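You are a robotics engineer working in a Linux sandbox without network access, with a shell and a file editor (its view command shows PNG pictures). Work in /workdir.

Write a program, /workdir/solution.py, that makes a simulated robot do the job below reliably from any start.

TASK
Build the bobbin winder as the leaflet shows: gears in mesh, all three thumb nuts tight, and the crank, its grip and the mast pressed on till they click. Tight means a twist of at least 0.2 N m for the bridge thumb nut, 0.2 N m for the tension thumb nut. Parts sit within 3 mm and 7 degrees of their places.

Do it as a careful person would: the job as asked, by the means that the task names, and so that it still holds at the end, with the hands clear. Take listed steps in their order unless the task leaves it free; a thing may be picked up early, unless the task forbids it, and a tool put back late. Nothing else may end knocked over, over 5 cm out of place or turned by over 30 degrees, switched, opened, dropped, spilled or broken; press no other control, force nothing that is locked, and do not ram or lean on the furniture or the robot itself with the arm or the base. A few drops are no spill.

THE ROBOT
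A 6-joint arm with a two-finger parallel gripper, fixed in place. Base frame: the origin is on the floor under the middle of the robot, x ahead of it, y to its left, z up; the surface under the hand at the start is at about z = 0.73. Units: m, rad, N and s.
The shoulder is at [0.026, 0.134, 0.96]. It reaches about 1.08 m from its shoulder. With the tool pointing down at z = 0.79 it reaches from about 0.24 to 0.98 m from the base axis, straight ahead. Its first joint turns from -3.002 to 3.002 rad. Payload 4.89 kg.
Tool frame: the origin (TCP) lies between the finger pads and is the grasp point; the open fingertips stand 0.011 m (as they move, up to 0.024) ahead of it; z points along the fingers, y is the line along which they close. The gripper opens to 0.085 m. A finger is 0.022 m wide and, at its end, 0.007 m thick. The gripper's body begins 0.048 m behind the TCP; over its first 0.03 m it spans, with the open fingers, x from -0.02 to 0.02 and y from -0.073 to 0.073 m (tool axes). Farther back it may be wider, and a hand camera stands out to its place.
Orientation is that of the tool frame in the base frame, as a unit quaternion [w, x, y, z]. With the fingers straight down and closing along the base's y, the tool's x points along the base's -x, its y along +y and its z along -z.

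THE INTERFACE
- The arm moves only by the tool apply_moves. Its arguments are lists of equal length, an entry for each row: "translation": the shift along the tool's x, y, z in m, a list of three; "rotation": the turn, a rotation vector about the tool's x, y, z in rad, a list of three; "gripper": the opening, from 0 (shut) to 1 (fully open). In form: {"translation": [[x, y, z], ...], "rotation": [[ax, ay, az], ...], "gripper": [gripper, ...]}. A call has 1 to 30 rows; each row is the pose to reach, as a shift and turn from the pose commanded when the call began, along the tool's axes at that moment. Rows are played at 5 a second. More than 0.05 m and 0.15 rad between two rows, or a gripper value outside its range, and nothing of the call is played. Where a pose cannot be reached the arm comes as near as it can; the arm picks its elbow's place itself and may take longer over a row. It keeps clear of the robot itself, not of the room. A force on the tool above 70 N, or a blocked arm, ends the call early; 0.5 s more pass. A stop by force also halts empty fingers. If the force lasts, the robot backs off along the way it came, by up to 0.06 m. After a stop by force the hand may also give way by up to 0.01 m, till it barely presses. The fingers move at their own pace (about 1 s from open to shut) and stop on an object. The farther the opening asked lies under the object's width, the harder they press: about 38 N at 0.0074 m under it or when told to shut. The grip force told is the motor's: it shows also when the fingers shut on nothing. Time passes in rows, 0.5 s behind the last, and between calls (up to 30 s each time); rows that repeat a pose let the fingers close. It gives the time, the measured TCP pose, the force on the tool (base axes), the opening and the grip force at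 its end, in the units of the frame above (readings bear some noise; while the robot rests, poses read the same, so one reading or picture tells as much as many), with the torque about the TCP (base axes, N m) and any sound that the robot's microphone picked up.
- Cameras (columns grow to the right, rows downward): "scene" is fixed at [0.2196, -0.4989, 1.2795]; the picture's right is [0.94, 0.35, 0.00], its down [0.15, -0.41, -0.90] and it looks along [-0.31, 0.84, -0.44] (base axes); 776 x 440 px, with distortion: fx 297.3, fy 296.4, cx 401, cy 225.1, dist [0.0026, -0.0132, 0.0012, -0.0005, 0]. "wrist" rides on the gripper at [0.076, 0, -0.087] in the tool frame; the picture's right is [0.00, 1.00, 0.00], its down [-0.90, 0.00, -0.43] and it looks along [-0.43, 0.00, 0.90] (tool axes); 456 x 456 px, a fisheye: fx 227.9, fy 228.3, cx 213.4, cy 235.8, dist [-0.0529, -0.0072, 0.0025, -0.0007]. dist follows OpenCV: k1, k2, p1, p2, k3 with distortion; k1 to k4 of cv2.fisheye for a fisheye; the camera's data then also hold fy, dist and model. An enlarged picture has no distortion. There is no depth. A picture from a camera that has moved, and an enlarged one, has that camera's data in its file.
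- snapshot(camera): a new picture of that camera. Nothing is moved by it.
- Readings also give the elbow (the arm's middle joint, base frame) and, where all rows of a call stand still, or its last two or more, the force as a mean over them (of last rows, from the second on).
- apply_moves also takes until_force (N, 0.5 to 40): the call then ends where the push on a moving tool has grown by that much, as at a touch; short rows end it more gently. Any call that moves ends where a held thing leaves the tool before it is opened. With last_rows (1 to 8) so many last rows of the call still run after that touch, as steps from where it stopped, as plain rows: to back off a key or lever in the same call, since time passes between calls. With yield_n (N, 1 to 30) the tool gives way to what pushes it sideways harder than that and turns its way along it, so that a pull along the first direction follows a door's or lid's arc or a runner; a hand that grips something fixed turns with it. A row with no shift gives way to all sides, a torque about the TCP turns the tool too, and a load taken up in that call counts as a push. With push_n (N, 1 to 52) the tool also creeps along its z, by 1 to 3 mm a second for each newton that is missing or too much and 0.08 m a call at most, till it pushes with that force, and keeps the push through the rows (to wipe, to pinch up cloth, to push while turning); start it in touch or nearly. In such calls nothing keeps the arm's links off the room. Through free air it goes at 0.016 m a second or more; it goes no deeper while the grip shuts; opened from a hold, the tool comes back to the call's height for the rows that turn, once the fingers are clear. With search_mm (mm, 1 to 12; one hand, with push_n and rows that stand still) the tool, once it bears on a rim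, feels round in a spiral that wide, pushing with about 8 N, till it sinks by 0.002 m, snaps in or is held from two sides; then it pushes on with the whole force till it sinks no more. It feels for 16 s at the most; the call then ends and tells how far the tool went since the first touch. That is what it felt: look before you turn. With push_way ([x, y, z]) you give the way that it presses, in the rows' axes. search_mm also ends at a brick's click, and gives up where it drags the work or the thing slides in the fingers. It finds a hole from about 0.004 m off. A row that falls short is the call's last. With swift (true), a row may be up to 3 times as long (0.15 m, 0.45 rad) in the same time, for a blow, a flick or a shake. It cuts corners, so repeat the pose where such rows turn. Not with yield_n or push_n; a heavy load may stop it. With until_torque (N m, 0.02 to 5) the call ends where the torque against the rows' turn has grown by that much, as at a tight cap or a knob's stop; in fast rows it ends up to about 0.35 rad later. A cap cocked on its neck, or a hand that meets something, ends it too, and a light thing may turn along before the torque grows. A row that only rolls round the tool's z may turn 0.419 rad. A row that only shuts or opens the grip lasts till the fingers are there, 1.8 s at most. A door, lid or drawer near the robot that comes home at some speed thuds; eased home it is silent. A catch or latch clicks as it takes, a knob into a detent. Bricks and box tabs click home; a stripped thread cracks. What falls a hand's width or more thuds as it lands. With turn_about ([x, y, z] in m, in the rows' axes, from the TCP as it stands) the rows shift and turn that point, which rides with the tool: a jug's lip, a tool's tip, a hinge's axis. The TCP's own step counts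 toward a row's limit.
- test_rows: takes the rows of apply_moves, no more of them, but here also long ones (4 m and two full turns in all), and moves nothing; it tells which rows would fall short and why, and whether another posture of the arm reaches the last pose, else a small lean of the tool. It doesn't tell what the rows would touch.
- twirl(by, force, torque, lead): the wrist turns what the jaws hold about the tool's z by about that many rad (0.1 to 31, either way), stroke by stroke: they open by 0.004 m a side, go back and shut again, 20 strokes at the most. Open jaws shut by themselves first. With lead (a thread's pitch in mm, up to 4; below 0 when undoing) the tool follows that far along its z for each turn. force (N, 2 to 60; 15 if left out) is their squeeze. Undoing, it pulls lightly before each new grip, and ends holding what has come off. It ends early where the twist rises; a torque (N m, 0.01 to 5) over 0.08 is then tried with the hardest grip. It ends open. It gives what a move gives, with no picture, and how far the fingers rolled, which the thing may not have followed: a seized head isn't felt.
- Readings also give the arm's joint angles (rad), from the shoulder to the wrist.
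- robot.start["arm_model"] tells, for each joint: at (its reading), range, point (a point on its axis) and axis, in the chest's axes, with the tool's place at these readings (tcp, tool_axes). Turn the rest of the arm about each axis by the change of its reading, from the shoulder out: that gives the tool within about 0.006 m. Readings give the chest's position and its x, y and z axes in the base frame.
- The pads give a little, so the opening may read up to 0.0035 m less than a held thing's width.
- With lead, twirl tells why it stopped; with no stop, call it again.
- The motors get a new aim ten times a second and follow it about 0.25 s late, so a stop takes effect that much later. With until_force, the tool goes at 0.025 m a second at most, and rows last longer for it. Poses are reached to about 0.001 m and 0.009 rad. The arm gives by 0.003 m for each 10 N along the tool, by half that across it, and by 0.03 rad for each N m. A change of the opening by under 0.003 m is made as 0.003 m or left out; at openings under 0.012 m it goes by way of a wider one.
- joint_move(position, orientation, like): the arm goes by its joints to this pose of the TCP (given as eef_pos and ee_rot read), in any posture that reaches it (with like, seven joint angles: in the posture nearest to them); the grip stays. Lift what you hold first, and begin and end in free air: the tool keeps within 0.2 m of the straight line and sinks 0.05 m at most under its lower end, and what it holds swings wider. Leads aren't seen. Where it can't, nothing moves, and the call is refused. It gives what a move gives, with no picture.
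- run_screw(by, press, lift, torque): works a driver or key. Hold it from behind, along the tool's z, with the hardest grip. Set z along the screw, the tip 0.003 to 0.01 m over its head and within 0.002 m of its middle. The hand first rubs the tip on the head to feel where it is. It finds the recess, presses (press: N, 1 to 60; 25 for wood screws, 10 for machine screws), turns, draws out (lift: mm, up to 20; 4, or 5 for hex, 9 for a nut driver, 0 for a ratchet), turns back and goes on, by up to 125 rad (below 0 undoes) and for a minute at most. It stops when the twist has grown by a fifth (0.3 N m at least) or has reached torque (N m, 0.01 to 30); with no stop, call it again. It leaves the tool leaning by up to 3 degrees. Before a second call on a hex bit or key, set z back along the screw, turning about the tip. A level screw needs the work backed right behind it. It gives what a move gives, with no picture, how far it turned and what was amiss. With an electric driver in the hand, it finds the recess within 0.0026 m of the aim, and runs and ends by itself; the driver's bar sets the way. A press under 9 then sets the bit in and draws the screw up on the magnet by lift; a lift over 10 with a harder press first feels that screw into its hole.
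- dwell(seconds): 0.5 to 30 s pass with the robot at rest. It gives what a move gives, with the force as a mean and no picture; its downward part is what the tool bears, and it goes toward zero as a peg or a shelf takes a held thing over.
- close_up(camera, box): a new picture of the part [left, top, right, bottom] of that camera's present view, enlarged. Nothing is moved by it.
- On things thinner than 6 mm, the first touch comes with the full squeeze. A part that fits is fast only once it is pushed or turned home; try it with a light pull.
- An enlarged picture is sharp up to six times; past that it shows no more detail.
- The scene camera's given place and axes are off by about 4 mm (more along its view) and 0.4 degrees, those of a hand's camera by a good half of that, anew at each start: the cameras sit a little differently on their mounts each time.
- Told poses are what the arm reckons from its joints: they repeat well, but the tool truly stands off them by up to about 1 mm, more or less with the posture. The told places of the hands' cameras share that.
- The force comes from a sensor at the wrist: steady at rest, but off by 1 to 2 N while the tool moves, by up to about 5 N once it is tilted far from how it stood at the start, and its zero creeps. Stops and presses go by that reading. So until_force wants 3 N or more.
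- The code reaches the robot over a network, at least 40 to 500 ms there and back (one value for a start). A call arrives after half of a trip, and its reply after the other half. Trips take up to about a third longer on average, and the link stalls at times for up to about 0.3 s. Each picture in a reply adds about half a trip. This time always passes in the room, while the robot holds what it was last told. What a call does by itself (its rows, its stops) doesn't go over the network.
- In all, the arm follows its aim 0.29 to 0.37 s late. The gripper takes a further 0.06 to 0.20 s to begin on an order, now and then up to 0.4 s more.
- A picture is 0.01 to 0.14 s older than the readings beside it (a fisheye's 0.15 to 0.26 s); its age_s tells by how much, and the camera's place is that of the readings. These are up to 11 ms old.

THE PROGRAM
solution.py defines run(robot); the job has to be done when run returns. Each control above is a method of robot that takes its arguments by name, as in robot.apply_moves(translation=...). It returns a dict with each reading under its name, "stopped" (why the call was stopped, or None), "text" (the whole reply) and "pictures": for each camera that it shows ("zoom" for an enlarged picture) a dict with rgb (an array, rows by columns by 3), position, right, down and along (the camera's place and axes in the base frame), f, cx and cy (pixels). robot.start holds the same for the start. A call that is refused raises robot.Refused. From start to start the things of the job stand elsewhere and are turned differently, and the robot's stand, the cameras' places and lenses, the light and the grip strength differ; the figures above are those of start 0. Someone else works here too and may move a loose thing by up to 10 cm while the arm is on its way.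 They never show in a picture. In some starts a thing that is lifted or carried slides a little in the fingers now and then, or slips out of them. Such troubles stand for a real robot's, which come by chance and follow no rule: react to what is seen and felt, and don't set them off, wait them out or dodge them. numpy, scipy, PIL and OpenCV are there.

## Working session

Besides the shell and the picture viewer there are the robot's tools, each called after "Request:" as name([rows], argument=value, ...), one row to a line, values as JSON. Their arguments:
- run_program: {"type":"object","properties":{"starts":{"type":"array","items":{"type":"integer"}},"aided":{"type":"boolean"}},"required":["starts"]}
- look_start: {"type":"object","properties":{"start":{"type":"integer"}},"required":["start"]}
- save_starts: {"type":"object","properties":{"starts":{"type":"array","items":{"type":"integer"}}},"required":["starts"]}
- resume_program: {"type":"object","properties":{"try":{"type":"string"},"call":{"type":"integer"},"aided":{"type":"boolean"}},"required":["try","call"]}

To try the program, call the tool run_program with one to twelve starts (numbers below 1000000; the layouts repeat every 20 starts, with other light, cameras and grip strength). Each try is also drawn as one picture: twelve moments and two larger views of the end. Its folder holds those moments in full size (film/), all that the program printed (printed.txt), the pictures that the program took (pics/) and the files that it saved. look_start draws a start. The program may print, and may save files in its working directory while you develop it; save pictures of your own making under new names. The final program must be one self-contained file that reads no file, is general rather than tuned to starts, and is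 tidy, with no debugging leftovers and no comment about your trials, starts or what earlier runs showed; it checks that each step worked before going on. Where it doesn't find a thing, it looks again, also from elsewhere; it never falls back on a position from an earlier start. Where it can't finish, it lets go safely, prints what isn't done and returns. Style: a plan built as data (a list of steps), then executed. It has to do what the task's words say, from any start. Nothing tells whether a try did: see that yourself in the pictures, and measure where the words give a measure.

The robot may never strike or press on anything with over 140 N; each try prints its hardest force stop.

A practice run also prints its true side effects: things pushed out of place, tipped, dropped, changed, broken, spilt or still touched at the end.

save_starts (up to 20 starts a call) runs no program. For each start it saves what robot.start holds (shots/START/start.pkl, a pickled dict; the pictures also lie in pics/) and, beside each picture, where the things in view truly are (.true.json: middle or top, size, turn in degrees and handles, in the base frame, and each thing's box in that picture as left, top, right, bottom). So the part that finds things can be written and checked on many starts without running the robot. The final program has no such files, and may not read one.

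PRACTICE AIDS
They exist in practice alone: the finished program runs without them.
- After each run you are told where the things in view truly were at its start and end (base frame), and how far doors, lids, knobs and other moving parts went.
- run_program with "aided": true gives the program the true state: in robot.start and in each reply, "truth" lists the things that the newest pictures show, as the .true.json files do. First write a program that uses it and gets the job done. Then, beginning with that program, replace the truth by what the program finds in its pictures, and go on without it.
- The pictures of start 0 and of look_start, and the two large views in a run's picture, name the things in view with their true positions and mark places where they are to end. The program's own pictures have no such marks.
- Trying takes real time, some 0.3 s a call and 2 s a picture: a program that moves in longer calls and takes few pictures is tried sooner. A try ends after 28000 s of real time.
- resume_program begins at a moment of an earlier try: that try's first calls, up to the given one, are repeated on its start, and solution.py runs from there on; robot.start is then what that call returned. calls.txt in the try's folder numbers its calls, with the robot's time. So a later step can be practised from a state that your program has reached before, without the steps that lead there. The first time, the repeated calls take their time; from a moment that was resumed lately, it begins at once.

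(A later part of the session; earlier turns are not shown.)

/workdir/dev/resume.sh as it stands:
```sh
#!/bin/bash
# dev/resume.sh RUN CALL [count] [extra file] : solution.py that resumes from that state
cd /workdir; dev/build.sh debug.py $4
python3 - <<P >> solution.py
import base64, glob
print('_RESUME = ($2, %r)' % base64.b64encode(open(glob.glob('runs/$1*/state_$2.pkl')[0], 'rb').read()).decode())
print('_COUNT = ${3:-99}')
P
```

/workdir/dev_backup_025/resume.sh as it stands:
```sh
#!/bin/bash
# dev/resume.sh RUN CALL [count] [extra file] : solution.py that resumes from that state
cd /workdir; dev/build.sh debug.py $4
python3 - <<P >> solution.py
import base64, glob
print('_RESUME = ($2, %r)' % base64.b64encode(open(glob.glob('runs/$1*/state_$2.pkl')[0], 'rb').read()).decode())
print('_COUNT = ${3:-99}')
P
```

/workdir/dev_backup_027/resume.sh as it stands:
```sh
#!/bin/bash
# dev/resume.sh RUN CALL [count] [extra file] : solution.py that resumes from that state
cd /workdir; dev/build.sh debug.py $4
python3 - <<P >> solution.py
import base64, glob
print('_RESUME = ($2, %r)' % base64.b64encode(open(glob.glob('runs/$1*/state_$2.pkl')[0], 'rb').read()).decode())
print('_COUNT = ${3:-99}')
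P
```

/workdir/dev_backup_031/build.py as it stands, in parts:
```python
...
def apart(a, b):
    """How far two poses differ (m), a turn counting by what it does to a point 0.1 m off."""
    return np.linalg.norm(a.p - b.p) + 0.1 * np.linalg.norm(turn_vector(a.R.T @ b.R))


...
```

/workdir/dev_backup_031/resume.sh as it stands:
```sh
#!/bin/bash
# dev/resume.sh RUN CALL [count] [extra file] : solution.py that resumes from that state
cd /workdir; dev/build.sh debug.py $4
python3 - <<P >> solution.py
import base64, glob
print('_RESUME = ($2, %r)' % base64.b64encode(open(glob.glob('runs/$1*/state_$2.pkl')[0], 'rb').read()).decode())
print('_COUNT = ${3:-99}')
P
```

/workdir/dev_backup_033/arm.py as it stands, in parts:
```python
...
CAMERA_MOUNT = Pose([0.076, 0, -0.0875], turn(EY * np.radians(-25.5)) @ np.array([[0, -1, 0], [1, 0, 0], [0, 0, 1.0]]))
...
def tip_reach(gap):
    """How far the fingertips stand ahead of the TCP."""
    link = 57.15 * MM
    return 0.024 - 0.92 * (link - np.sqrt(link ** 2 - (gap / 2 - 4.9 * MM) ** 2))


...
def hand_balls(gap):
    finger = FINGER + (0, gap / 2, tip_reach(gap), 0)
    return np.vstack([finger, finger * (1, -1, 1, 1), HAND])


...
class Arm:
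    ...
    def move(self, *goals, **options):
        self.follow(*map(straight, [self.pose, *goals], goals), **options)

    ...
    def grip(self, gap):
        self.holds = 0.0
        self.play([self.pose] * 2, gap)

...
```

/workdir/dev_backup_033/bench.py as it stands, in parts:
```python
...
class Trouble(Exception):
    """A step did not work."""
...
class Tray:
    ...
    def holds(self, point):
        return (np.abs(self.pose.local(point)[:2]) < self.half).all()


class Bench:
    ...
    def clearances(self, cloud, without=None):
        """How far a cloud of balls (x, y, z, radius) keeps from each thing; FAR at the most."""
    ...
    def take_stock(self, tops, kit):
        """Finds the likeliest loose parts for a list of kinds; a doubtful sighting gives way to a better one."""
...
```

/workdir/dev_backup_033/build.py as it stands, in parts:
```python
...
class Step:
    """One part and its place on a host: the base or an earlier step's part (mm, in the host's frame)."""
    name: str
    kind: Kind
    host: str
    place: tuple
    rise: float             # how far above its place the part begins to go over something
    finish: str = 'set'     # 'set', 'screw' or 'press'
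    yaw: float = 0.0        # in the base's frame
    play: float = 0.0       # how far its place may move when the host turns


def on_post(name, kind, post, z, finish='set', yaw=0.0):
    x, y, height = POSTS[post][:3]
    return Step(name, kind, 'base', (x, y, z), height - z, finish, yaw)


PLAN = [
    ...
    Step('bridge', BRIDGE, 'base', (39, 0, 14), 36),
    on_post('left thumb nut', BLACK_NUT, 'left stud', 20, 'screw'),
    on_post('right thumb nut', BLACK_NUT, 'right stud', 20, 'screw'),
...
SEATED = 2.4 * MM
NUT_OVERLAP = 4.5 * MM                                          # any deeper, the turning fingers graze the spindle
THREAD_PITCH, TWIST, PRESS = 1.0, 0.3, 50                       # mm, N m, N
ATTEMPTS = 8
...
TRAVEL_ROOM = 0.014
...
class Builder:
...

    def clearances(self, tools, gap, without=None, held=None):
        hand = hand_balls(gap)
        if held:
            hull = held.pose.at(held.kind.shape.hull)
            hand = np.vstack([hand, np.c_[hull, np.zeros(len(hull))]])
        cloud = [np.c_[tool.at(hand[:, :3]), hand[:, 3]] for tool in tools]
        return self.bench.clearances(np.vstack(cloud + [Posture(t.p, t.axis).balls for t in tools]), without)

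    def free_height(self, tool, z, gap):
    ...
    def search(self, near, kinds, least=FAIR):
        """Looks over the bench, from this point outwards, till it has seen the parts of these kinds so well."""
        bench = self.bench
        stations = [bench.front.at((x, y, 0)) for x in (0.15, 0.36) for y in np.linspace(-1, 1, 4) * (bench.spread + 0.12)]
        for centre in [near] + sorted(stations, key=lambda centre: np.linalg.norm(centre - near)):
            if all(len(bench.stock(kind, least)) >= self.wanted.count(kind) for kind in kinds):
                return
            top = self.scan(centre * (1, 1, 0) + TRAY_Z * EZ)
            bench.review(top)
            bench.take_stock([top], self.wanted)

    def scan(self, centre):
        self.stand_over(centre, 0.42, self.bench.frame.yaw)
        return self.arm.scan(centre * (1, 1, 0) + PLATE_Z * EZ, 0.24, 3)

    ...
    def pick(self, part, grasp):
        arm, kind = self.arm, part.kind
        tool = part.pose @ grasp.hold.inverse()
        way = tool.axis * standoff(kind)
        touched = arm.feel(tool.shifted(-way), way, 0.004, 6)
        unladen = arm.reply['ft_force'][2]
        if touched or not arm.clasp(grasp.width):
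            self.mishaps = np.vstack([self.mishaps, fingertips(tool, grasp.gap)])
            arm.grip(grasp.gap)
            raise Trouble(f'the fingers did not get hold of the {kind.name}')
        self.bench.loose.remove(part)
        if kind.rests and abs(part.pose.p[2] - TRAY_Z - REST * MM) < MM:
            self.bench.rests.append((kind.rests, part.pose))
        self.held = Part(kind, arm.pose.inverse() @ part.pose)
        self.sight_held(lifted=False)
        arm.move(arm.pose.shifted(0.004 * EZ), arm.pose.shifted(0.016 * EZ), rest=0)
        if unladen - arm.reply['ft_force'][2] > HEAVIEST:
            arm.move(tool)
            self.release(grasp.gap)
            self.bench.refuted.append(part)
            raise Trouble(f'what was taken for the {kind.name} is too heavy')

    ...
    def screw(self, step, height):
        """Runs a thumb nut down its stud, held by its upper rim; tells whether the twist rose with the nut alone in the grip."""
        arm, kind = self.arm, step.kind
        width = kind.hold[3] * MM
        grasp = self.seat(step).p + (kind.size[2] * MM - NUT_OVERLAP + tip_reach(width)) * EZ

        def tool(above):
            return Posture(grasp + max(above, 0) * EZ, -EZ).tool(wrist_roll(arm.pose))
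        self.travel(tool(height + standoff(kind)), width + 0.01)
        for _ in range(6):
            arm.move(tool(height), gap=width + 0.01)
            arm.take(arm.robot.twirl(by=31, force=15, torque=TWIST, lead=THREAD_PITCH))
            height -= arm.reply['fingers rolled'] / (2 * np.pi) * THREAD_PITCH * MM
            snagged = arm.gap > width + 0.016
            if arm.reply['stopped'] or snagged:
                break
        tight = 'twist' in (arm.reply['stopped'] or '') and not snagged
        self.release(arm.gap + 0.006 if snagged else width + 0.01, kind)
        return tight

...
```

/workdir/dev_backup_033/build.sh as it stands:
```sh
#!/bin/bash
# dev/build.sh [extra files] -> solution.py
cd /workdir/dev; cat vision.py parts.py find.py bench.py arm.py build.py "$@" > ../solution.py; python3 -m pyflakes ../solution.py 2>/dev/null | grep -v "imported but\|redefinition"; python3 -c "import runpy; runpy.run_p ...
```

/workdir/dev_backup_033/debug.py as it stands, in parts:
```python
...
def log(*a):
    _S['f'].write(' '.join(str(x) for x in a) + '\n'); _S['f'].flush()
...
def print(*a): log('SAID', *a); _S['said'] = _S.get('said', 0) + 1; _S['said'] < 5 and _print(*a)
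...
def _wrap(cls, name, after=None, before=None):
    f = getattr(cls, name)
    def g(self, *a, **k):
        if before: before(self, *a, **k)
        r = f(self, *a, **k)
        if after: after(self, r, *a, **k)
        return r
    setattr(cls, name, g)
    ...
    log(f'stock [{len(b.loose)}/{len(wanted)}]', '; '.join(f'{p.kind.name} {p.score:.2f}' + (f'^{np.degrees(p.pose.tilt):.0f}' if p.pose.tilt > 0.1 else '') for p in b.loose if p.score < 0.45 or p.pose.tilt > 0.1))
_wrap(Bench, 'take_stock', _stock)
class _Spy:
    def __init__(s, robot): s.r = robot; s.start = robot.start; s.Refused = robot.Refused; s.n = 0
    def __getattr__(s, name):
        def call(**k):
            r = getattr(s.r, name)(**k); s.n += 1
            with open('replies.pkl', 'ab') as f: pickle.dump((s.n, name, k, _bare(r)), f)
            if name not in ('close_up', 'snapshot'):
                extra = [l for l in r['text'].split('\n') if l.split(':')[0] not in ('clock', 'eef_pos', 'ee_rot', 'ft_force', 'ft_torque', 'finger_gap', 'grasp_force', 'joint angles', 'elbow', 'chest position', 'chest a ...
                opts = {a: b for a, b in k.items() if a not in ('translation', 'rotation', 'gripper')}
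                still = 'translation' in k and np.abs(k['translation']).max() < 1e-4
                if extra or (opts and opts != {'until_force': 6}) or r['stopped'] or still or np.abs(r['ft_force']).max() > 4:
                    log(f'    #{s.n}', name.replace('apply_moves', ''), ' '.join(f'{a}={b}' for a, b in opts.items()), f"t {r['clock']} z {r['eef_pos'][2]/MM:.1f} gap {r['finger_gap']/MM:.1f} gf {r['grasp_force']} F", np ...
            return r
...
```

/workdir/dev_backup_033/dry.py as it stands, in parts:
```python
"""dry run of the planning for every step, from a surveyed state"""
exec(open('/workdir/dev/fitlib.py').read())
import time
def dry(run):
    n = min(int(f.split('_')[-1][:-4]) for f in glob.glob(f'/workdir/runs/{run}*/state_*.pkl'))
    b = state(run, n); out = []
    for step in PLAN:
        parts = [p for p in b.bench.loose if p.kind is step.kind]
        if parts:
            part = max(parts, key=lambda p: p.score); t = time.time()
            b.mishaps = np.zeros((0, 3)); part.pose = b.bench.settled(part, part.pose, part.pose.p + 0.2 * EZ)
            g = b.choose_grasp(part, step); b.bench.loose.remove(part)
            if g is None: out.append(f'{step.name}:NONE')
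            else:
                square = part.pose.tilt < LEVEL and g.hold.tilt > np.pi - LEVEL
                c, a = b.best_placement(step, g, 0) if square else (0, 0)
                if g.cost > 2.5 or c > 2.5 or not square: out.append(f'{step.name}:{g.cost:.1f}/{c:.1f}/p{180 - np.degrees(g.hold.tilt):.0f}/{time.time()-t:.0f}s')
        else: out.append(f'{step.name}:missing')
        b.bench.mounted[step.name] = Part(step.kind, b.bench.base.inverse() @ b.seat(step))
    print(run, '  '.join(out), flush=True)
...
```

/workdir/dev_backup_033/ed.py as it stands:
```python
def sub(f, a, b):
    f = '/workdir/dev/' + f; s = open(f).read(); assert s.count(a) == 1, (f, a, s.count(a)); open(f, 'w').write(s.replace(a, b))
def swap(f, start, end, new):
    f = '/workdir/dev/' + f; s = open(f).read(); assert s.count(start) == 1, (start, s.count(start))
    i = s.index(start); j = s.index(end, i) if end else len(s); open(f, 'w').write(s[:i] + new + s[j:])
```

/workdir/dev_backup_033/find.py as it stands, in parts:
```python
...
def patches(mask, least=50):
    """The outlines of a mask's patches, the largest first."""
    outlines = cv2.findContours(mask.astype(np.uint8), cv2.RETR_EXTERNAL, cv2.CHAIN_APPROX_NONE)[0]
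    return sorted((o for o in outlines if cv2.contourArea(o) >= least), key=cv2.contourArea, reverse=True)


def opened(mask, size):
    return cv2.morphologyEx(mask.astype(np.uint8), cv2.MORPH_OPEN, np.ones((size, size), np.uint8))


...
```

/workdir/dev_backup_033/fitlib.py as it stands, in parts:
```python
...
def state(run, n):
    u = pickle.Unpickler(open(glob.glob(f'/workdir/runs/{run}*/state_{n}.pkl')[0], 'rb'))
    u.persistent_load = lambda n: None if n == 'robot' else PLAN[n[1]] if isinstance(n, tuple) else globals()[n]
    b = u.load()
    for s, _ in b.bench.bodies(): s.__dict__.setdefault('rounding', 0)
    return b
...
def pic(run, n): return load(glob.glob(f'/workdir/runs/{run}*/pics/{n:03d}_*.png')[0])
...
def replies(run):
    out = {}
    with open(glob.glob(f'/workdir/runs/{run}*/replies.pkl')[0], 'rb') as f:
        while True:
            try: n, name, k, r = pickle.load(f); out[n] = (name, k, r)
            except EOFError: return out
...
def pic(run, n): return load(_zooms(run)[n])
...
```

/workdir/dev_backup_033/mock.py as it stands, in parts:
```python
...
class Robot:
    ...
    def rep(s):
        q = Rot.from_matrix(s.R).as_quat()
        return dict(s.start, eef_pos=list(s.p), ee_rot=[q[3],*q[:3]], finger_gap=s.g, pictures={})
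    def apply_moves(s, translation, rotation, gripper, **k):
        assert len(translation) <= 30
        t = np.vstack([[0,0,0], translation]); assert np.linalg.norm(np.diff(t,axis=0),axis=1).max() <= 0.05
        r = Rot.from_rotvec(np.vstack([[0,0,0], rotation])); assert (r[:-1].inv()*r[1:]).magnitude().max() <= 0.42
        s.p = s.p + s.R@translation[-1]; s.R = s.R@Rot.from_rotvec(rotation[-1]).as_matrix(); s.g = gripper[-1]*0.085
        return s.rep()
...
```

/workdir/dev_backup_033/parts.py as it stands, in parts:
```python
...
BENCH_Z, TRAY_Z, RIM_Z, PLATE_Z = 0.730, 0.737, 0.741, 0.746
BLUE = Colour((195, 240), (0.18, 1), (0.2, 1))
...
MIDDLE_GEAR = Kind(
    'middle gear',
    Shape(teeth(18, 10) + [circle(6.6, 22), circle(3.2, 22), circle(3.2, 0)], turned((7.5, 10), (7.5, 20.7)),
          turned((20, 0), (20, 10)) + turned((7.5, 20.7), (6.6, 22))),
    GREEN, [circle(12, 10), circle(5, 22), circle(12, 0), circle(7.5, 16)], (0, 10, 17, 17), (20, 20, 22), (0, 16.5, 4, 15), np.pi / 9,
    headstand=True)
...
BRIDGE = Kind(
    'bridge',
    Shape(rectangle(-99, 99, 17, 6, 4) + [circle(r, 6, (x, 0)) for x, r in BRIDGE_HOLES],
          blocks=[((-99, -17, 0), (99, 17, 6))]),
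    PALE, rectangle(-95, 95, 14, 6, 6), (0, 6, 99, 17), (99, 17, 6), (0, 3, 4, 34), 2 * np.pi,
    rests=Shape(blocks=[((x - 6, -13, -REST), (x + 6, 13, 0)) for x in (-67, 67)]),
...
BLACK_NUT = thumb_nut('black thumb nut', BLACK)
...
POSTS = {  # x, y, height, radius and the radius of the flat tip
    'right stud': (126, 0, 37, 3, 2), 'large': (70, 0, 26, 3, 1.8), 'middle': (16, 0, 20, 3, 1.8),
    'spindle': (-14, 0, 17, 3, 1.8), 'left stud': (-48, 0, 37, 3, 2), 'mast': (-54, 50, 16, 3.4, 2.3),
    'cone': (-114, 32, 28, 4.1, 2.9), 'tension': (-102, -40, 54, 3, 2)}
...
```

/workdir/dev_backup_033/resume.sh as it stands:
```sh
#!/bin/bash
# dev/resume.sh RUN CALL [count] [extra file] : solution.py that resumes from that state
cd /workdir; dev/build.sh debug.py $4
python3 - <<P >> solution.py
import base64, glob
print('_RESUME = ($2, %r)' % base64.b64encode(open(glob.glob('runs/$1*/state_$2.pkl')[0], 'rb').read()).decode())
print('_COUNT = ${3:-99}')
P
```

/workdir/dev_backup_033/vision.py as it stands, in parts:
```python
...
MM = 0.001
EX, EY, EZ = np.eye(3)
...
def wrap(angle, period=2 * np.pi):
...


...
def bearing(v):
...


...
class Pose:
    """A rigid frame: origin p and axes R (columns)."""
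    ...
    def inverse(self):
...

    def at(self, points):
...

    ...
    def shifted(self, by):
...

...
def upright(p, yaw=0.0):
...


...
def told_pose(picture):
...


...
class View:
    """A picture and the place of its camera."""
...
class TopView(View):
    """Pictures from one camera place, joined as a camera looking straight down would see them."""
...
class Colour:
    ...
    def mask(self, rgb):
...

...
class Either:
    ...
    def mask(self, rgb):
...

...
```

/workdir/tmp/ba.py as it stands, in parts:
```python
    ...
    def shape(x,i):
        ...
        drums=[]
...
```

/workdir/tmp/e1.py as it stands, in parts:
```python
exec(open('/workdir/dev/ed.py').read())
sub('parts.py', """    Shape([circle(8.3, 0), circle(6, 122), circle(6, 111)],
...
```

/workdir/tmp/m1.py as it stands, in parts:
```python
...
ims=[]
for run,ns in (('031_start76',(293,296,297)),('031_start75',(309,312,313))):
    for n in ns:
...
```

View /workdir/runs/033_start80/film.png

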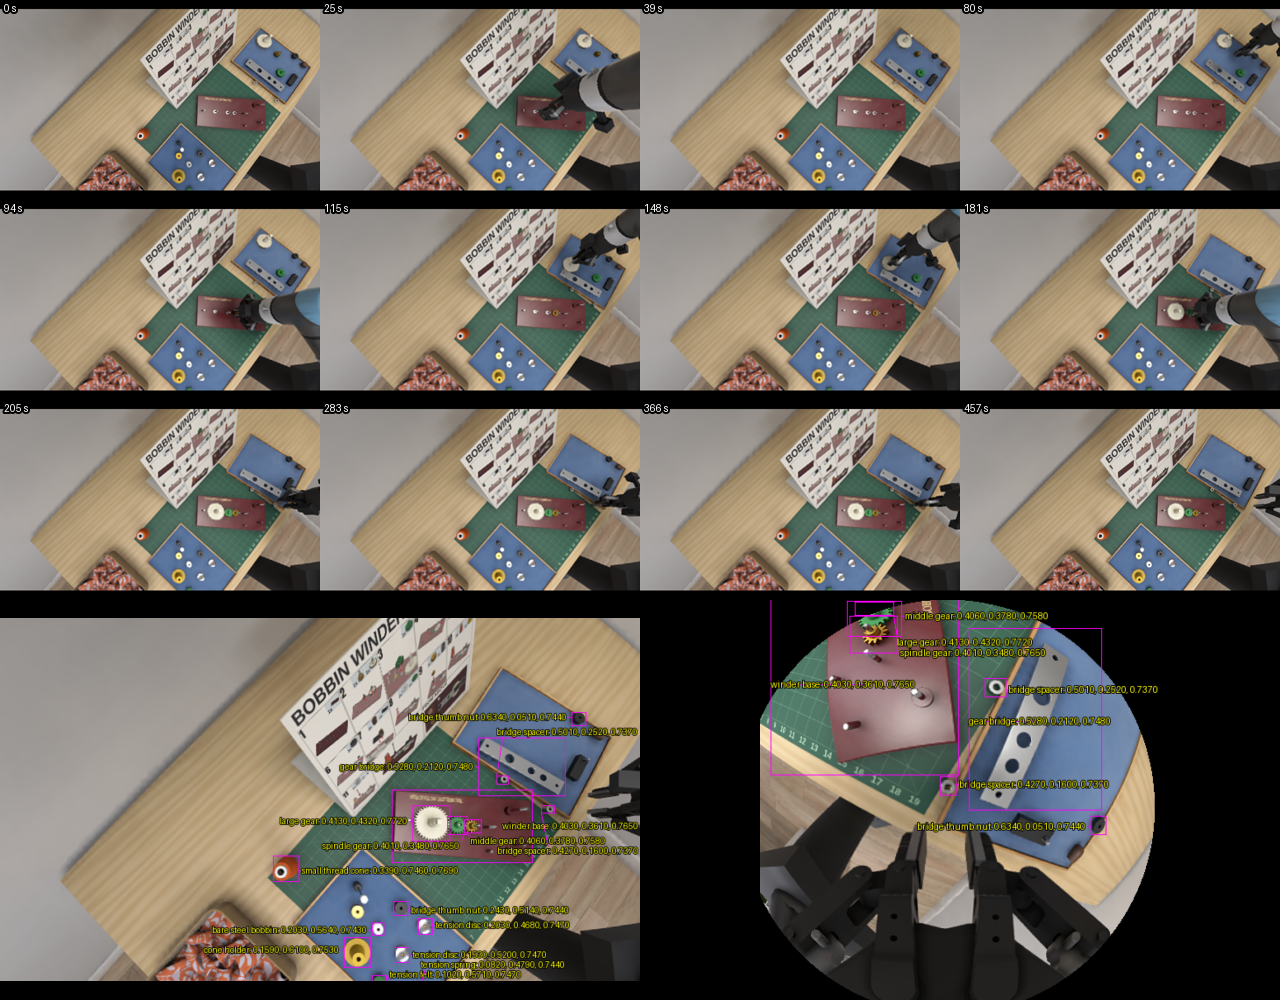

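```bash
cd /workdir; cat dev/bench.py; sed -n 283,318p dev/build.py; python3 - <<'E'
exec(open('/workdir/dev/fitlib.py').read())
R=replies('033_start80')
for n in (64,66,67,68): print(n,R[n][0],R[n][2]['clock'],R[n][2]['eef_pos'],R[n][2]['finger_gap'],R[n][2]['stopped'],R[n][2]['ft_force'])
print(np.array(R[67][1]['translation'])[:16]*1e3); print(R[67][2]['text'][-200:])
E
```

```text
# ----------------------------------------------------------------------------- the bench

class Trouble(Exception):
    """A step did not work."""


SURE, FAIR, LIKELY = 0.45, 0.3, 0.15    # likeness that needs no second guess, that ends a search, that is worth a look
LEAFLET_LEAN = 0.55
BASKET_HEIGHT, BASKET_WALL = 75, 35
BENCH_TOP = Shape(blocks=[((-5, -1000, -60), (700, 1000, 0))])
HALF_LENGTH = 0.68      # of the bench; beyond its ends there may be a wall
FAR = 0.03


def white_balance(top):
    """Gains that give the trays their usual blue."""
    trays = opened(BLUE.mask(top.image), 7) > 0
    return np.array(TRAY_RGB) / np.median(top.image[trays], 0) if trays.any() else np.ones(3)


class Tray:
    def __init__(self, top, outline):
        self.pose, self.half = box_round(top, outline, TRAY_Z)
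        (x, y), rim, low, high = self.half / MM, 6, (BENCH_Z - TRAY_Z) / MM, (RIM_Z - TRAY_Z) / MM
        blocks = []
        for side in (-1, 1):
            (x0, x1), (y0, y1) = sorted((side * x, side * (x + rim))), sorted((side * y, side * (y + rim)))
            blocks += [((x0, -y - rim, low), (x1, y + rim, high)), ((-x, y0, low), (x, y1, high))]
        self.bodies = [(Shape(blocks=some), self.pose) for some in (blocks, [((-x, -y, low), (x, y, 0))])]

    def holds(self, point):
        return (np.abs(self.pose.local(point)[:2]) < self.half).all()


class Bench:
    """What stands where. Its frame lies between the trays, with x towards the leaflet."""

    def __init__(self, top):
        trays = [Tray(top, outline) for outline in patches(opened(BLUE.mask(top.image), 3))[:2]]
        if len(trays) < 2 or min(tray.half.min() for tray in trays) < 0.08:
            raise Trouble('the two trays are not in sight')
        self.trays = sorted(trays, key=lambda tray: bearing(tray.pose.p))
        right, left = (tray.pose.p for tray in self.trays)
        self.frame = upright((right + left) / 2 * (1, 1, 0) + BENCH_Z * EZ, bearing(left - right) - np.pi / 2)
        self.spread = np.linalg.norm(left - right) / 2
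        self.front = self.find_front(top)
        self.base = self.find_plate(top)
        self.furniture = self.find_leaflet(top) + self.find_basket(top)
        self.loose, self.refuted, self.rests, self.mounted = [], [], [], {}

    def zone(self, top, low, high):
        rows, columns = np.indices(top.image.shape[:2])
        places = self.frame.local(top.place(np.dstack([columns, rows]), BENCH_Z))[..., :2]
        return ((places > low) & (places < high)).all(-1)

    def find_front(self, top):
        """A frame on the bench's front edge, with x across the bench."""
        edge = Shape([segment((0, -600, 0), (0, 600, 0), 8)])
        guesses = [self.frame @ upright((-0.21, 0, 0), yaw) for yaw in np.arange(-0.08, 0.08, 0.005)]
        return max((slide_search(edge, guess, top, [guess.R[:, 0]], 0.04) for guess in guesses), key=lambda t: t[0])[1]

    def find_plate(self, top):
        """The base's rough pose; which end is which is left open."""
        mask = RED.mask(top.image) & self.zone(top, (-0.3, -self.spread), (0.3, self.spread))
        blot = blots(top, [mask], 0.15, 0.068, PLATE_Z, 1)
        if not blot:
            raise Trouble('the winder base is not in sight')
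        return upright(top.place(blot[0][0], PLATE_Z), blot[0][1])

    def find_leaflet(self, top):
        mask = PAPER.mask(top.image) & self.zone(top, (0.1, -self.spread - 0.1), (0.5, self.spread))
        for outline in patches(opened(mask, 3), 1000)[:1]:
            corners = self.frame.local(top.place(cv2.convexHull(outline)[:, 0], BENCH_Z))
            sides = [(a, b) for a, b in zip(corners, np.roll(corners, 1, 0))]
            front = min((s for s in sides if abs(s[0][1] - s[1][1]) > 0.08), key=lambda s: s[0][0] + s[1][0])
            yaw = wrap(bearing(front[1] - front[0]) + np.pi / 2, np.pi)
            along = upright(front[0], yaw).local(corners)
            ends = along[along[:, 0] < 0.02, 1]
            foot = self.frame @ upright(front[0], yaw) @ Pose((0, (ends.min() + ends.max()) / 2, 0))
            width = max(200, np.ptp(ends) / 2 / MM)
            return [(Shape(blocks=[((-3, -width, -20), (100, width, 325))]),
                     foot @ Pose(R=turn(EY * LEAFLET_LEAN)))]
        return []

    def find_basket(self, top):
        beside = self.spread + 0.1
        mask = RED.mask(top.image) & ~self.zone(top, (-9, -beside), (9, beside)) & self.zone(top, (-0.2, -9), (9, 9))
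        for outline in patches(opened(mask, 5), 1000)[:1]:
            middle = self.frame.local(top.place(outline[:, 0], BENCH_Z + 0.03)) / MM
            low, high = np.percentile(middle, (3, 97), axis=0)[:, :2]
            return [(Shape(blocks=[((*(low - BASKET_WALL), 0), (*(high + BASKET_WALL), BASKET_HEIGHT))]), self.frame)]
        return []

    def floor(self, point):
        """The height of what a loose part would lie on at this point; None where none can lie."""
        x, y, _ = self.front.local(point)
        if not (0.006 < x < 0.6 and abs(y) < self.spread + 0.3):
            return None
        if hidden([point], point + EZ, self.furniture)[0]:
            return None
        if (np.abs(self.base.local(point)[:2]) < (0.15, 0.068)).all():
            decks = [part.pose.p[2] + part.kind.blot[1] * MM for part in self.mounted.values()
                     if part.kind in (LARGE_GEAR, BRIDGE)
                     and hidden([(*point[:2], PLATE_Z)], point + EZ, [(part.kind.shape, self.base @ part.pose)])[0]]
            return PLATE_Z + max(decks, default=0)
        return TRAY_Z if any(tray.holds(point) for tray in self.trays) else BENCH_Z

    def admits(self, *tools):
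        """Whether the arm reaches these poses of the tool without standing out over the ends of the bench."""
        for tool in tools:
            cloud = np.vstack([Posture(tool.p, tool.axis).balls, (*tool.at(CAMERA_MOUNT.p), 0.045)])
            if not reachable(tool) or (np.abs(self.front.local(cloud[:, :3])[:, 1]) + cloud[:, 3]).max() > HALF_LENGTH:
                return False
        return True

    def settled(self, part, pose, eye):
        """A fitted pose of a part without a spin or a reversal that cannot show, and not sunk into the floor."""
        if part.kind.reversible and pose.axis @ (part.pose.axis + 2 * EZ) < 0:
            pose = pose @ Pose(part.kind.size[2] * MM * EZ, STRAIGHT_DOWN)
        flipped = part.pose.axis @ pose.axis < 0
        pose = Pose(pose.p, pose.R if part.kind.period or flipped else swing(part.pose.axis, pose.axis) @ part.pose.R)
        lowest = min(pose.at(part.kind.shape.hull), key=lambda point: point[2])
        ray = eye - pose.p
        return pose.shifted(ray / ray[2] * max(0, (self.floor(lowest) or BENCH_Z) - lowest[2] - MM))

    def stock(self, kind, least=0.0):
        return [part for part in self.loose if part.kind is kind and part.score >= least]

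    def assembly(self, without=None):
        return [(PLATE, self.base), (POST_SET, self.base)] + [
            (part.kind.shape, self.base @ part.pose) for part in self.mounted.values() if part is not without]

    def landmarks(self):
        """The edges by which the base is followed: those of its posts, and of what cannot turn out of place on it."""
        parts = [part for part in self.mounted.values() if part.kind is BRIDGE or not (part.kind.period or part.kind is GRIP)]
        edges = [(part.pose.at(part.kind.shape.points), part.kind.shape.tangents @ part.pose.R.T) for part in parts]
        return Shape(POST_MARKS + edges, drums=POST_SET.solids / MM)

    def has_room(self, shape, pose):
        """Whether a thing at this pose would keep out of the base and what is on it."""
        return all(min(other.distance(place.local(pose.at(shape.hull))).min(),
                       shape.distance(pose.local(place.at(other.hull))).min()) > -2.5 * MM
                   for other, place in self.assembly())

    def bodies(self, without=None):
        return ([(BENCH_TOP, self.front)] + self.furniture + self.trays[0].bodies + self.trays[1].bodies + self.rests
                + self.assembly(without) + [part.body for part in self.loose if part is not without])

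    def clearances(self, cloud, without=None):
        """How far a cloud of balls (x, y, z, radius) keeps from each thing; FAR at the most."""
        gaps = []
        for shape, pose in self.bodies(without):
            local, (low, high) = pose.local(cloud[:, :3]), shape.bounds
            near = (np.maximum(low - local, local - high).max(1) < cloud[:, 3] + FAR)
            gaps.append((shape.distance(local[near]) - cloud[near, 3]).min(initial=FAR))
        return np.array(gaps)

    def take_stock(self, tops, kit):
        """Finds the likeliest loose parts for a list of kinds; a doubtful sighting gives way to a better one."""
        known, added, wanted = [part for part in self.loose if part.score > FAIR], [], list(kit)
        seen = [(part, part.middle + EZ) for part in self.loose if part not in known]
        for part in known:
            wanted.remove(part.kind)
        screens = self.assembly() + self.furniture + [part.body for part in known]
        kinds = list(dict.fromkeys(wanted))
        for toppled in (False, True):
            seen += [(part, top.pose.p) for kind in kinds for top in tops
                     for part in sightings(kind, top, self, toppled, max(5, 14 // len(kinds)), screens)]
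            left, added = list(wanted), []
            for part, eye in sorted(seen, key=lambda s: -s[0].score * s[0].radius ** 0.3):
                if (part.kind in left and part.score > LIKELY
                        and not any(part.covers(other, eye) or other.covers(part, eye) for other in known + added)
                        and (part.score > SURE or not any(part.is_at(other) for other in self.refuted))):
                    left.remove(part.kind)
                    added.append(part)
            kinds = list(dict.fromkeys(left + [part.kind for part in added if part.score < SURE]))
            screens = screens + [part.body for part in added if part.kind not in kinds]
        self.loose = known + added

    def review(self, top):
        """Forgets the loose parts that were seen well and that a top view shows to be gone."""
        for part in [part for part in self.loose if part.score > FAIR]:
            screens = self.assembly() + self.furniture + [other.body for other in self.loose if other is not part]
            hull = part.pose.at(part.kind.shape.hull)
            if top.margin(top.pixels(hull)).min() > 3 and hidden(hull, top.pose.p, screens).mean() < 0.2:
                pose = slide_search(part.kind.shape, part.pose, top, (EX, EY), 0.003)[1]
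                if likeness(part.kind, pose, [top], screens) < LIKELY:
                    self.loose.remove(part)
                          reaches=(4, 2, 1.5, 1))
            marks = slide_search(POST_SET, pose, view, (EX, EY), 0.004)
            fits.append((marks[0], pose))
        bench.base = max(fits, key=lambda fit: fit[0])[1]
        if bench.mounted:
            self.fit_base(view, 0.01)

    def check_base(self):
        """Finds the base anew, in case it has moved."""
        before = self.bench.base
        self.find_base()
        if apart(before, self.bench.base) < 0.002:
            self.bench.base = before

    def calibrate(self):
        bench, arm = self.bench, self.arm
        views, poses = [], []
        for roll, over, spots in ((0, -1, (-0.085, 0)), (1.3, 1, (0, 0.098)), (2.6, -1, (-0.085, 0)),
                                  (0, 1, (0, 0.098)), (-1.3, -1, (-0.085, 0)), (-2.6, 1, (0, 0.098))):
            tool = Posture(bench.base.at([0.06 * over, 0, 0.16]), -EZ).tool(roll)
            self.travel(tool.shifted(-0.03 * tool.R[:, 0]))
            for x in spots:
                view = arm.look(bench.base.at([x, 0, 0.02]), 0.065)
                screens = [(finger_screen(arm.gap), arm.pose)]
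                pose = slide_search(POST_SET, bench.base, view, (EX, EY), 0.007, screens)[1]
                pose = refine(POST_SET, pose, [view], np.array([0.003, 0.003, 0.003, 0, 0, 0.01]), screens)
                if support(POST_SET, pose, [view], screens) > 0.35:
                    views.append(view)
                    poses.append(pose)
        if len(views) < 5:
            raise Trouble('the posts of the base cannot be made out')
        arm.mount_error, bench.base = calibrate(POST_SET, poses, views, PLATE_Z)

    # ------------------------------------------------------------------------- picking up

    def placements(self, step, hold):
64 apply_moves 110.4 [0.7325, 0.1539, 0.7741] 0.02 None [0.2, -0.2, 0.5]
66 apply_moves 112.0 [0.7322, 0.1539, 0.7899] 0.02 None [-0.2, -0.3, -0.6]
67 apply_moves 114.8 [0.6181, 0.2528, 0.8065] 0.0112 stopped in row 7: the held thing left the tool; the commanded pose is now the measured one [1.5, -0.9, 0.9]
68 apply_moves 116.4 [0.6184, 0.253, 0.8368] 0.0112 None [0.3, -0.5, -0.4]
[[  -4.41    9.04   -0.06]
 [ -13.24   27.13   -0.17]
 [ -24.14   49.53  -11.92]
 [ -36.41   74.71  -15.77]
 [ -49.02  100.54  -15.92]
 [ -61.63  126.38  -16.08]
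 [ -74.24  152.22  -16.24]
 [ -86.85  178.06  -16.4 ]
 [ -99.46  203.89  -16.55]
 [-112.07  229.73  -16.71]
 [-124.68  255.57  -16.87]
 [-137.29  281.41  -17.03]
 [-148.86  305.15  -24.03]
 [-159.82  327.7   -35.95]
 [-172.43  353.54  -36.1 ]
 [-181.22  371.55  -35.46]]
14, -1.92]
chest position: [0.0, 0.0, 0.9598]
chest axes: [[1.0, 0.0, 0.0], [0.0, 1.0, 0.0], [0.0, 0.0, 1.0]]
stopped in row 7: the held thing left the tool; the commanded pose is now the measured one
```

```bash
cd /workdir; cat runs/033*/log.txt | grep twirl | grep -o "gap [0-9.]* gf [0-9.]*" | awk '{printf "%d/%d ", $2, $4}'; echo; for s in 78 79 81 82 83 84 85 86 87; do f=runs/033_start$s/log.txt; echo $s snaps $(grep -c 'heard: snap' $f) twists $(grep -c 'twist at the wrist rose' $f) leant $(grep -c leant $f) none $(grep -c 'height NONE' $f) setdowns $(grep -c 'set down' $f) maxleft $(grep -o "^  left [-0-9.]*" $f | awk '{printf "%s ", $2}'); done
cat > tmp/e2.py <<'E'
exec(open('/workdir/dev/ed.py').read())
sub('bench.py', '''    def review(self, top):
        """Forgets the loose parts that were seen well and that a top view shows to be gone."""
''', '''    def follow_trays(self, top):
        """Notes where a tray that is wholly in view has been pushed to, with what it holds."""
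        for outline, (i, old) in product(patches(opened(BLUE.mask(top.image), 5))[:2], enumerate(self.trays)):
            new = Tray(top, outline)
            push = upright(new.pose.p, wrap(new.pose.yaw - old.pose.yaw, np.pi)) @ Pose(-old.pose.p)
            if np.abs(new.half - old.half).max() < 3 * MM and 4 * MM < apart(push @ old.pose, old.pose) < 0.2:
                self.trays[i] = new
                self.rests = [(shape, push @ pose if old.holds(pose.p) else pose) for shape, pose in self.rests]
                for part in self.loose:
                    part.pose = push @ part.pose if old.holds(part.middle) else part.pose

    def review(self, top):
        """Forgets the loose parts that were seen well and that a top view shows to be gone."""
''')
sub('build.py', '''            top = self.scan(centre * (1, 1, 0) + TRAY_Z * EZ)
            bench.review(top)
            bench.take_stock([top], self.wanted)
''', '''            self.look_over(centre)

    def look_over(self, centre):
        top = self.scan(centre * (1, 1, 0) + TRAY_Z * EZ)
        self.bench.follow_trays(top)
        self.bench.review(top)
        self.bench.take_stock([top], self.wanted)
''')
sub('build.py', '''            arm.grip(grasp.gap)
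            raise Trouble(f'the fingers did not get hold of the {kind.name}')
''', '''            arm.grip(grasp.gap)
            arm.move(tool.shifted(-way))
            self.look_over(min((tray.pose.p for tray in self.bench.trays), key=lambda p: np.linalg.norm(p - tool.p)))
            raise Trouble(f'the fingers did not get hold of the {kind.name}')
''')
sub('build.py', '''    def clearances(self, tools, gap, without=None, held=None):
        hand = hand_balls(gap)
        if held:
            hull = held.pose.at(held.kind.shape.hull)
''', '''    def clearances(self, tools, gap, without=None, held=None):
        """How far the arm keeps from each thing; a held part needs room to slide out of the fingers without being towed."""
        hand = hand_balls(gap)
        if held:
            hull = held.pose.at(held.kind.shape.hull)
            slide = max(0.0, tip_reach(gap) - hull[:, 2].min() - TRAVEL_ROOM)
            hull = np.vstack([hull, hull + slide * EZ])
''')
sub('build.py', '''    play: float = 0.0       # how far its place may move when the host turns


def on_post(name, kind, post, z, finish='set', yaw=0.0):
    x, y, height = POSTS[post][:3]
    return Step(name, kind, 'base', (x, y, z), height - z, finish, yaw)
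''', '''    play: float = 0.0       # how far its place may move when the host turns
    bite: float = 6.5       # how far down a nut the fingers reach to turn it; less where they would graze a neighbour


def on_post(name, kind, post, z, finish='set', **more):
    x, y, height = POSTS[post][:3]
    return Step(name, kind, 'base', (x, y, z), height - z, finish, **more)
''')
sub('build.py', "on_post('left thumb nut', BLACK_NUT, 'left stud', 20, 'screw'),", "on_post('left thumb nut', BLACK_NUT, 'left stud', 20, 'screw', bite=4.5),")
sub('build.py', "NUT_OVERLAP = 4.5 * MM                                          # any deeper, the turning fingers graze the spindle\n", "")
sub('build.py', "(kind.size[2] * MM - NUT_OVERLAP + tip_reach(width))", "((kind.size[2] - step.bite) * MM + tip_reach(width))")
sub('build.py', "Runs a thumb nut down its stud, held by its upper rim; tells", "Runs a thumb nut down its stud; tells")
sub('debug.py', "_wrap(Bench, 'take_stock', _stock)", "_wrap(Bench, 'take_stock', _stock)\n_wrap(Bench, 'follow_trays', lambda b, r, top: log('  trays', *[f'{t.pose.p[:2]/MM} {np.degrees(t.pose.yaw):.1f}' for t in b.trays]))")
E
python3 tmp/e2.py && dev/build.sh debug.py && cat > tmp/s8.py <<'E'
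exec(open('/workdir/dev/fitlib.py').read())
for run in ('033_start80','033_start85','031_start69','031_start70','031_start74','031_start76'):
    n = min(int(f.split('_')[-1][:-4]) for f in glob.glob(f'/workdir/runs/{run}*/state_*.pkl'))
    b=state(run,n); R=replies(run); k=n
    while k+8 in R:
        if all(R[k+i][0]=='close_up' for i in range(9)):
            vs=[View(p, told_pose(p) @ b.arm.mount_error, b.arm.balance) for p in (pic(run,k+i) for i in range(9))]
            c = vs[4].pose; L = vs[4].lens; ray = c.R @ np.r_[(vs[4].size/2 - (L['cx'], L['cy'])) / L['f'], 1]; centre = c.p + ray * (PLATE_Z - c.p[2]) / ray[2]
            top=TopView(vs, centre, 0.24, 0.08/150, bearing(-(c @ CAMERA_MOUNT.inverse()).R[:, 0]))
            for o in patches(opened(BLUE.mask(top.image), 5))[:2]:
                new=Tray(top,o); old=min(b.bench.trays,key=lambda t:np.linalg.norm(t.pose.p-new.pose.p))
                if new.half.min()>0.03: print(run,k,'half',old.half/MM,'d',(new.half-old.half)/MM,'moved',(new.pose.p-old.pose.p)[:2]/MM,f'{np.degrees(wrap(new.pose.yaw-old.pose.yaw,np.pi)):.1f}')
            before=list(b.bench.trays); b.bench.follow_trays(top)
            if before!=b.bench.trays: print('   followed', [(p.kind.name,(p.pose.p[:2]/MM).round()) for p in b.bench.loose if p.kind in (BRIDGE,BLACK_NUT,MIDDLE_GEAR)])
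            k+=8
        k+=1
E
timeout 500 python3 tmp/s8.py
```

```text
38/0 38/0 38/0 38/0 38/0 38/0 38/0 38/0 38/0 38/0 38/0 37/0 38/0 37/0 37/0 0/33 38/0 39/0 38/0 37/0 38/0 37/0 38/0 37/0 38/0 37/0 38/0 37/0 37/0 37/0 37/0 37/0 37/0 38/0 38/0 39/0 38/0 38/0 38/0 38/0 38/0 39/0 38/0 38/0 38/0 38/0 38/0 38/0 38/0 38/0 39/0 38/0 38/0 38/0 38/0 38/0 38/0 38/0 38/0 39/0 38/0 38/0 38/0 38/0 38/0 38/0 38/0 38/0 38/0 38/0 38/0 39/0 38/0 38/0 38/0 38/0 38/0 38/0 38/0 38/0 38/0 
78 snaps 3 twists 3 leant 0 none 0 setdowns 1 maxleft 0.76 0.65 0.69 -0.08 0.15 -0.16 5.80 7.40 1.60 -0.04 -0.02 -0.05 0.12 0.52 6.35 -0.18 0.09 -2.23 0.30
79 snaps 3 twists 3 leant 0 none 0 setdowns 3 maxleft 0.84 0.74 0.50 -0.20 0.35 -0.10 5.67 5.82 1.42 -0.49 0.44 0.13 0.43 0.42 6.50 0.15 1.38 -2.26 0.62
81 snaps 3 twists 3 leant 0 none 0 setdowns 2 maxleft 0.53 0.34 0.72 0.09 0.32 -0.23 6.09 5.35 1.78 -0.30 -0.07 -0.16 0.09 0.45 6.57 -0.04 0.19 -0.01 1.21
82 snaps 3 twists 3 leant 0 none 0 setdowns 2 maxleft 0.13 -0.10 0.50 -0.02 -0.09 -0.33 5.50 5.05 1.86 -0.60 -0.35 -0.07 1.10 1.21 6.07 0.18 -0.68 1.18 0.26
83 snaps 3 twists 3 leant 0 none 0 setdowns 1 maxleft 0.31 0.41 0.39 -0.01 -0.18 -0.27 6.09 5.89 1.40 -0.25 0.08 -0.16 0.32 0.28 6.23 0.11 0.15 -0.10 1.31
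84 snaps 3 twists 3 leant 0 none 0 setdowns 2 maxleft 0.51 0.69 0.35 -0.05 -0.05 -0.81 6.09 6.06 1.74 -0.49 0.15 0.92 0.05 0.36 6.62 0.84 0.37 -0.26 1.44
85 snaps 3 twists 3 leant 0 none 0 setdowns 1 maxleft 1.70 0.70 0.48 0.26 -0.06 -0.44 5.71 6.17 1.83 0.06 0.18 -0.02 0.12 0.43 6.40 0.92 0.42 0.08 0.64
86 snaps 3 twists 3 leant 0 none 0 setdowns 2 maxleft 0.08 0.13 0.61 0.49 0.14 -0.28 6.15 5.71 1.43 0.20 0.12 0.18 0.60 0.11 6.27 -0.13 -0.08 -0.14 1.18
87 snaps 3 twists 3 leant 0 none 0 setdowns 1 maxleft 1.35 1.46 0.72 0.06 -0.01 -0.22 5.90 5.92 1.61 -0.42 -0.27 -0.01 0.87 0.36 7.30 0.68 -0.03 -0.03 0.12
033_start80 70 half [150.13 114.68] d [0.22 0.24] moved [-27.34  30.3 ] 6.4
   followed [('bridge', array([530., 209.])), ('middle gear', array([546., 130.])), ('black thumb nut', array([634.,  51.])), ('black thumb nut', array([242., 514.]))]
033_start85 55 half [150.11 114.87] d [0.03 0.2 ] moved [-0.15 -0.33] -0.0
033_start85 135 half [150.11 114.87] d [-0.3  -0.56] moved [ 0.25 -0.02] 0.1
031_start69 102 half [150.11 114.89] d [-0.13 -0.22] moved [ 0.11 -0.38] -0.0
031_start70 389 half [149.88 104.65] d [ 3.48 -4.97] moved [ 5.57 -0.97] -0.0
031_start74 417 half [150.26 104.93] d [-0.1  -0.04] moved [-0.03 -0.29] -0.0
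031_start76 266 half [150.02 104.92] d [ 1.   -0.04] moved [0.43 0.91] 0.0
```

```bash
cd /workdir; dev/resume.sh 033_start80 108 3; tail -1 solution.py
```

```text
_COUNT = 3
```

Request:
resume_program(try="033_start80", call=108, aided=true)

```text
start 80: the program ran to its end; ended at 460 s after 108 calls; force stops 0; side effects: none; picture: runs/034_start80/film.png
truly, at the start (base frame, m): winder base middle [0.403, 0.361, 0.765], turned 82.0 degrees; large gear middle [0.733, 0.154, 0.762], turned -16.0 degrees; middle gear middle [0.571, 0.105, 0.748], turned -119.0 degrees; spindle gear middle [0.664, 0.103, 0.755], turned -45.0 degrees; bridge spacer middle [0.531, 0.23, 0.737], turned -24.0 degrees; bridge spacer middle [0.444, 0.146, 0.737], turned -52.0 degrees; gear bridge middle [0.564, 0.186, 0.748], turned 45.0 degrees; bare steel bobbin middle [0.203, 0.564, 0.743], turned -44.0 degrees; tension disc middle [0.153, 0.52, 0.747], turned -46.0 degrees; tension disc middle [0.203, 0.468, 0.747], turned -46.0 degrees; tension felt middle [0.102, 0.571, 0.747], turned -46.0 degrees; tension spring middle [0.082, 0.479, 0.744], turned 119.0 degrees; cone holder middle [0.159, 0.61, 0.753], turned -46.0 degrees; small thread cone middle [0.339, 0.746, 0.769], turned 59.0 degrees; bridge thumb nut middle [0.649, 0.017, 0.744], turned 13.0 degrees; bridge thumb nut middle [0.243, 0.514, 0.744], turned -94.0 degrees
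truly, at the end (base frame, m): winder base middle [0.403, 0.361, 0.765], turned 82.0 degrees; large gear middle [0.413, 0.432, 0.772], turned -8.0 degrees; middle gear middle [0.406, 0.378, 0.758], turned -98.0 degrees; spindle gear middle [0.401, 0.348, 0.765], turned -8.0 degrees; gear bridge middle [0.409, 0.401, 0.763], turned 82.0 degrees; bare steel bobbin middle [0.203, 0.564, 0.743], turned -44.0 degrees; tension disc middle [0.153, 0.52, 0.747], turned -46.0 degrees; tension disc middle [0.203, 0.468, 0.747], turned -46.0 degrees; tension felt middle [0.102, 0.571, 0.747], turned -46.0 degrees; tension spring middle [0.082, 0.479, 0.744], turned 119.0 degrees; cone holder middle [0.159, 0.61, 0.753], turned -46.0 degrees; small thread cone middle [0.339, 0.746, 0.769], turned 59.0 degrees; bridge thumb nut middle [0.623, 0.042, 0.744], turned 16.0 degrees; bridge thumb nut middle [0.243, 0.514, 0.744], turned -94.0 degrees; winder crank middle [0.508, 0.077, 0.75], turned -43.0 degrees; crank grip middle [0.579, 0.004, 0.747], turned 133.0 degrees
left spacer: the fingers did not get hold of the spacer
left spacer: the fingers did not get hold of the spacer
left spacer: the fingers did not get hold of the spacer
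```

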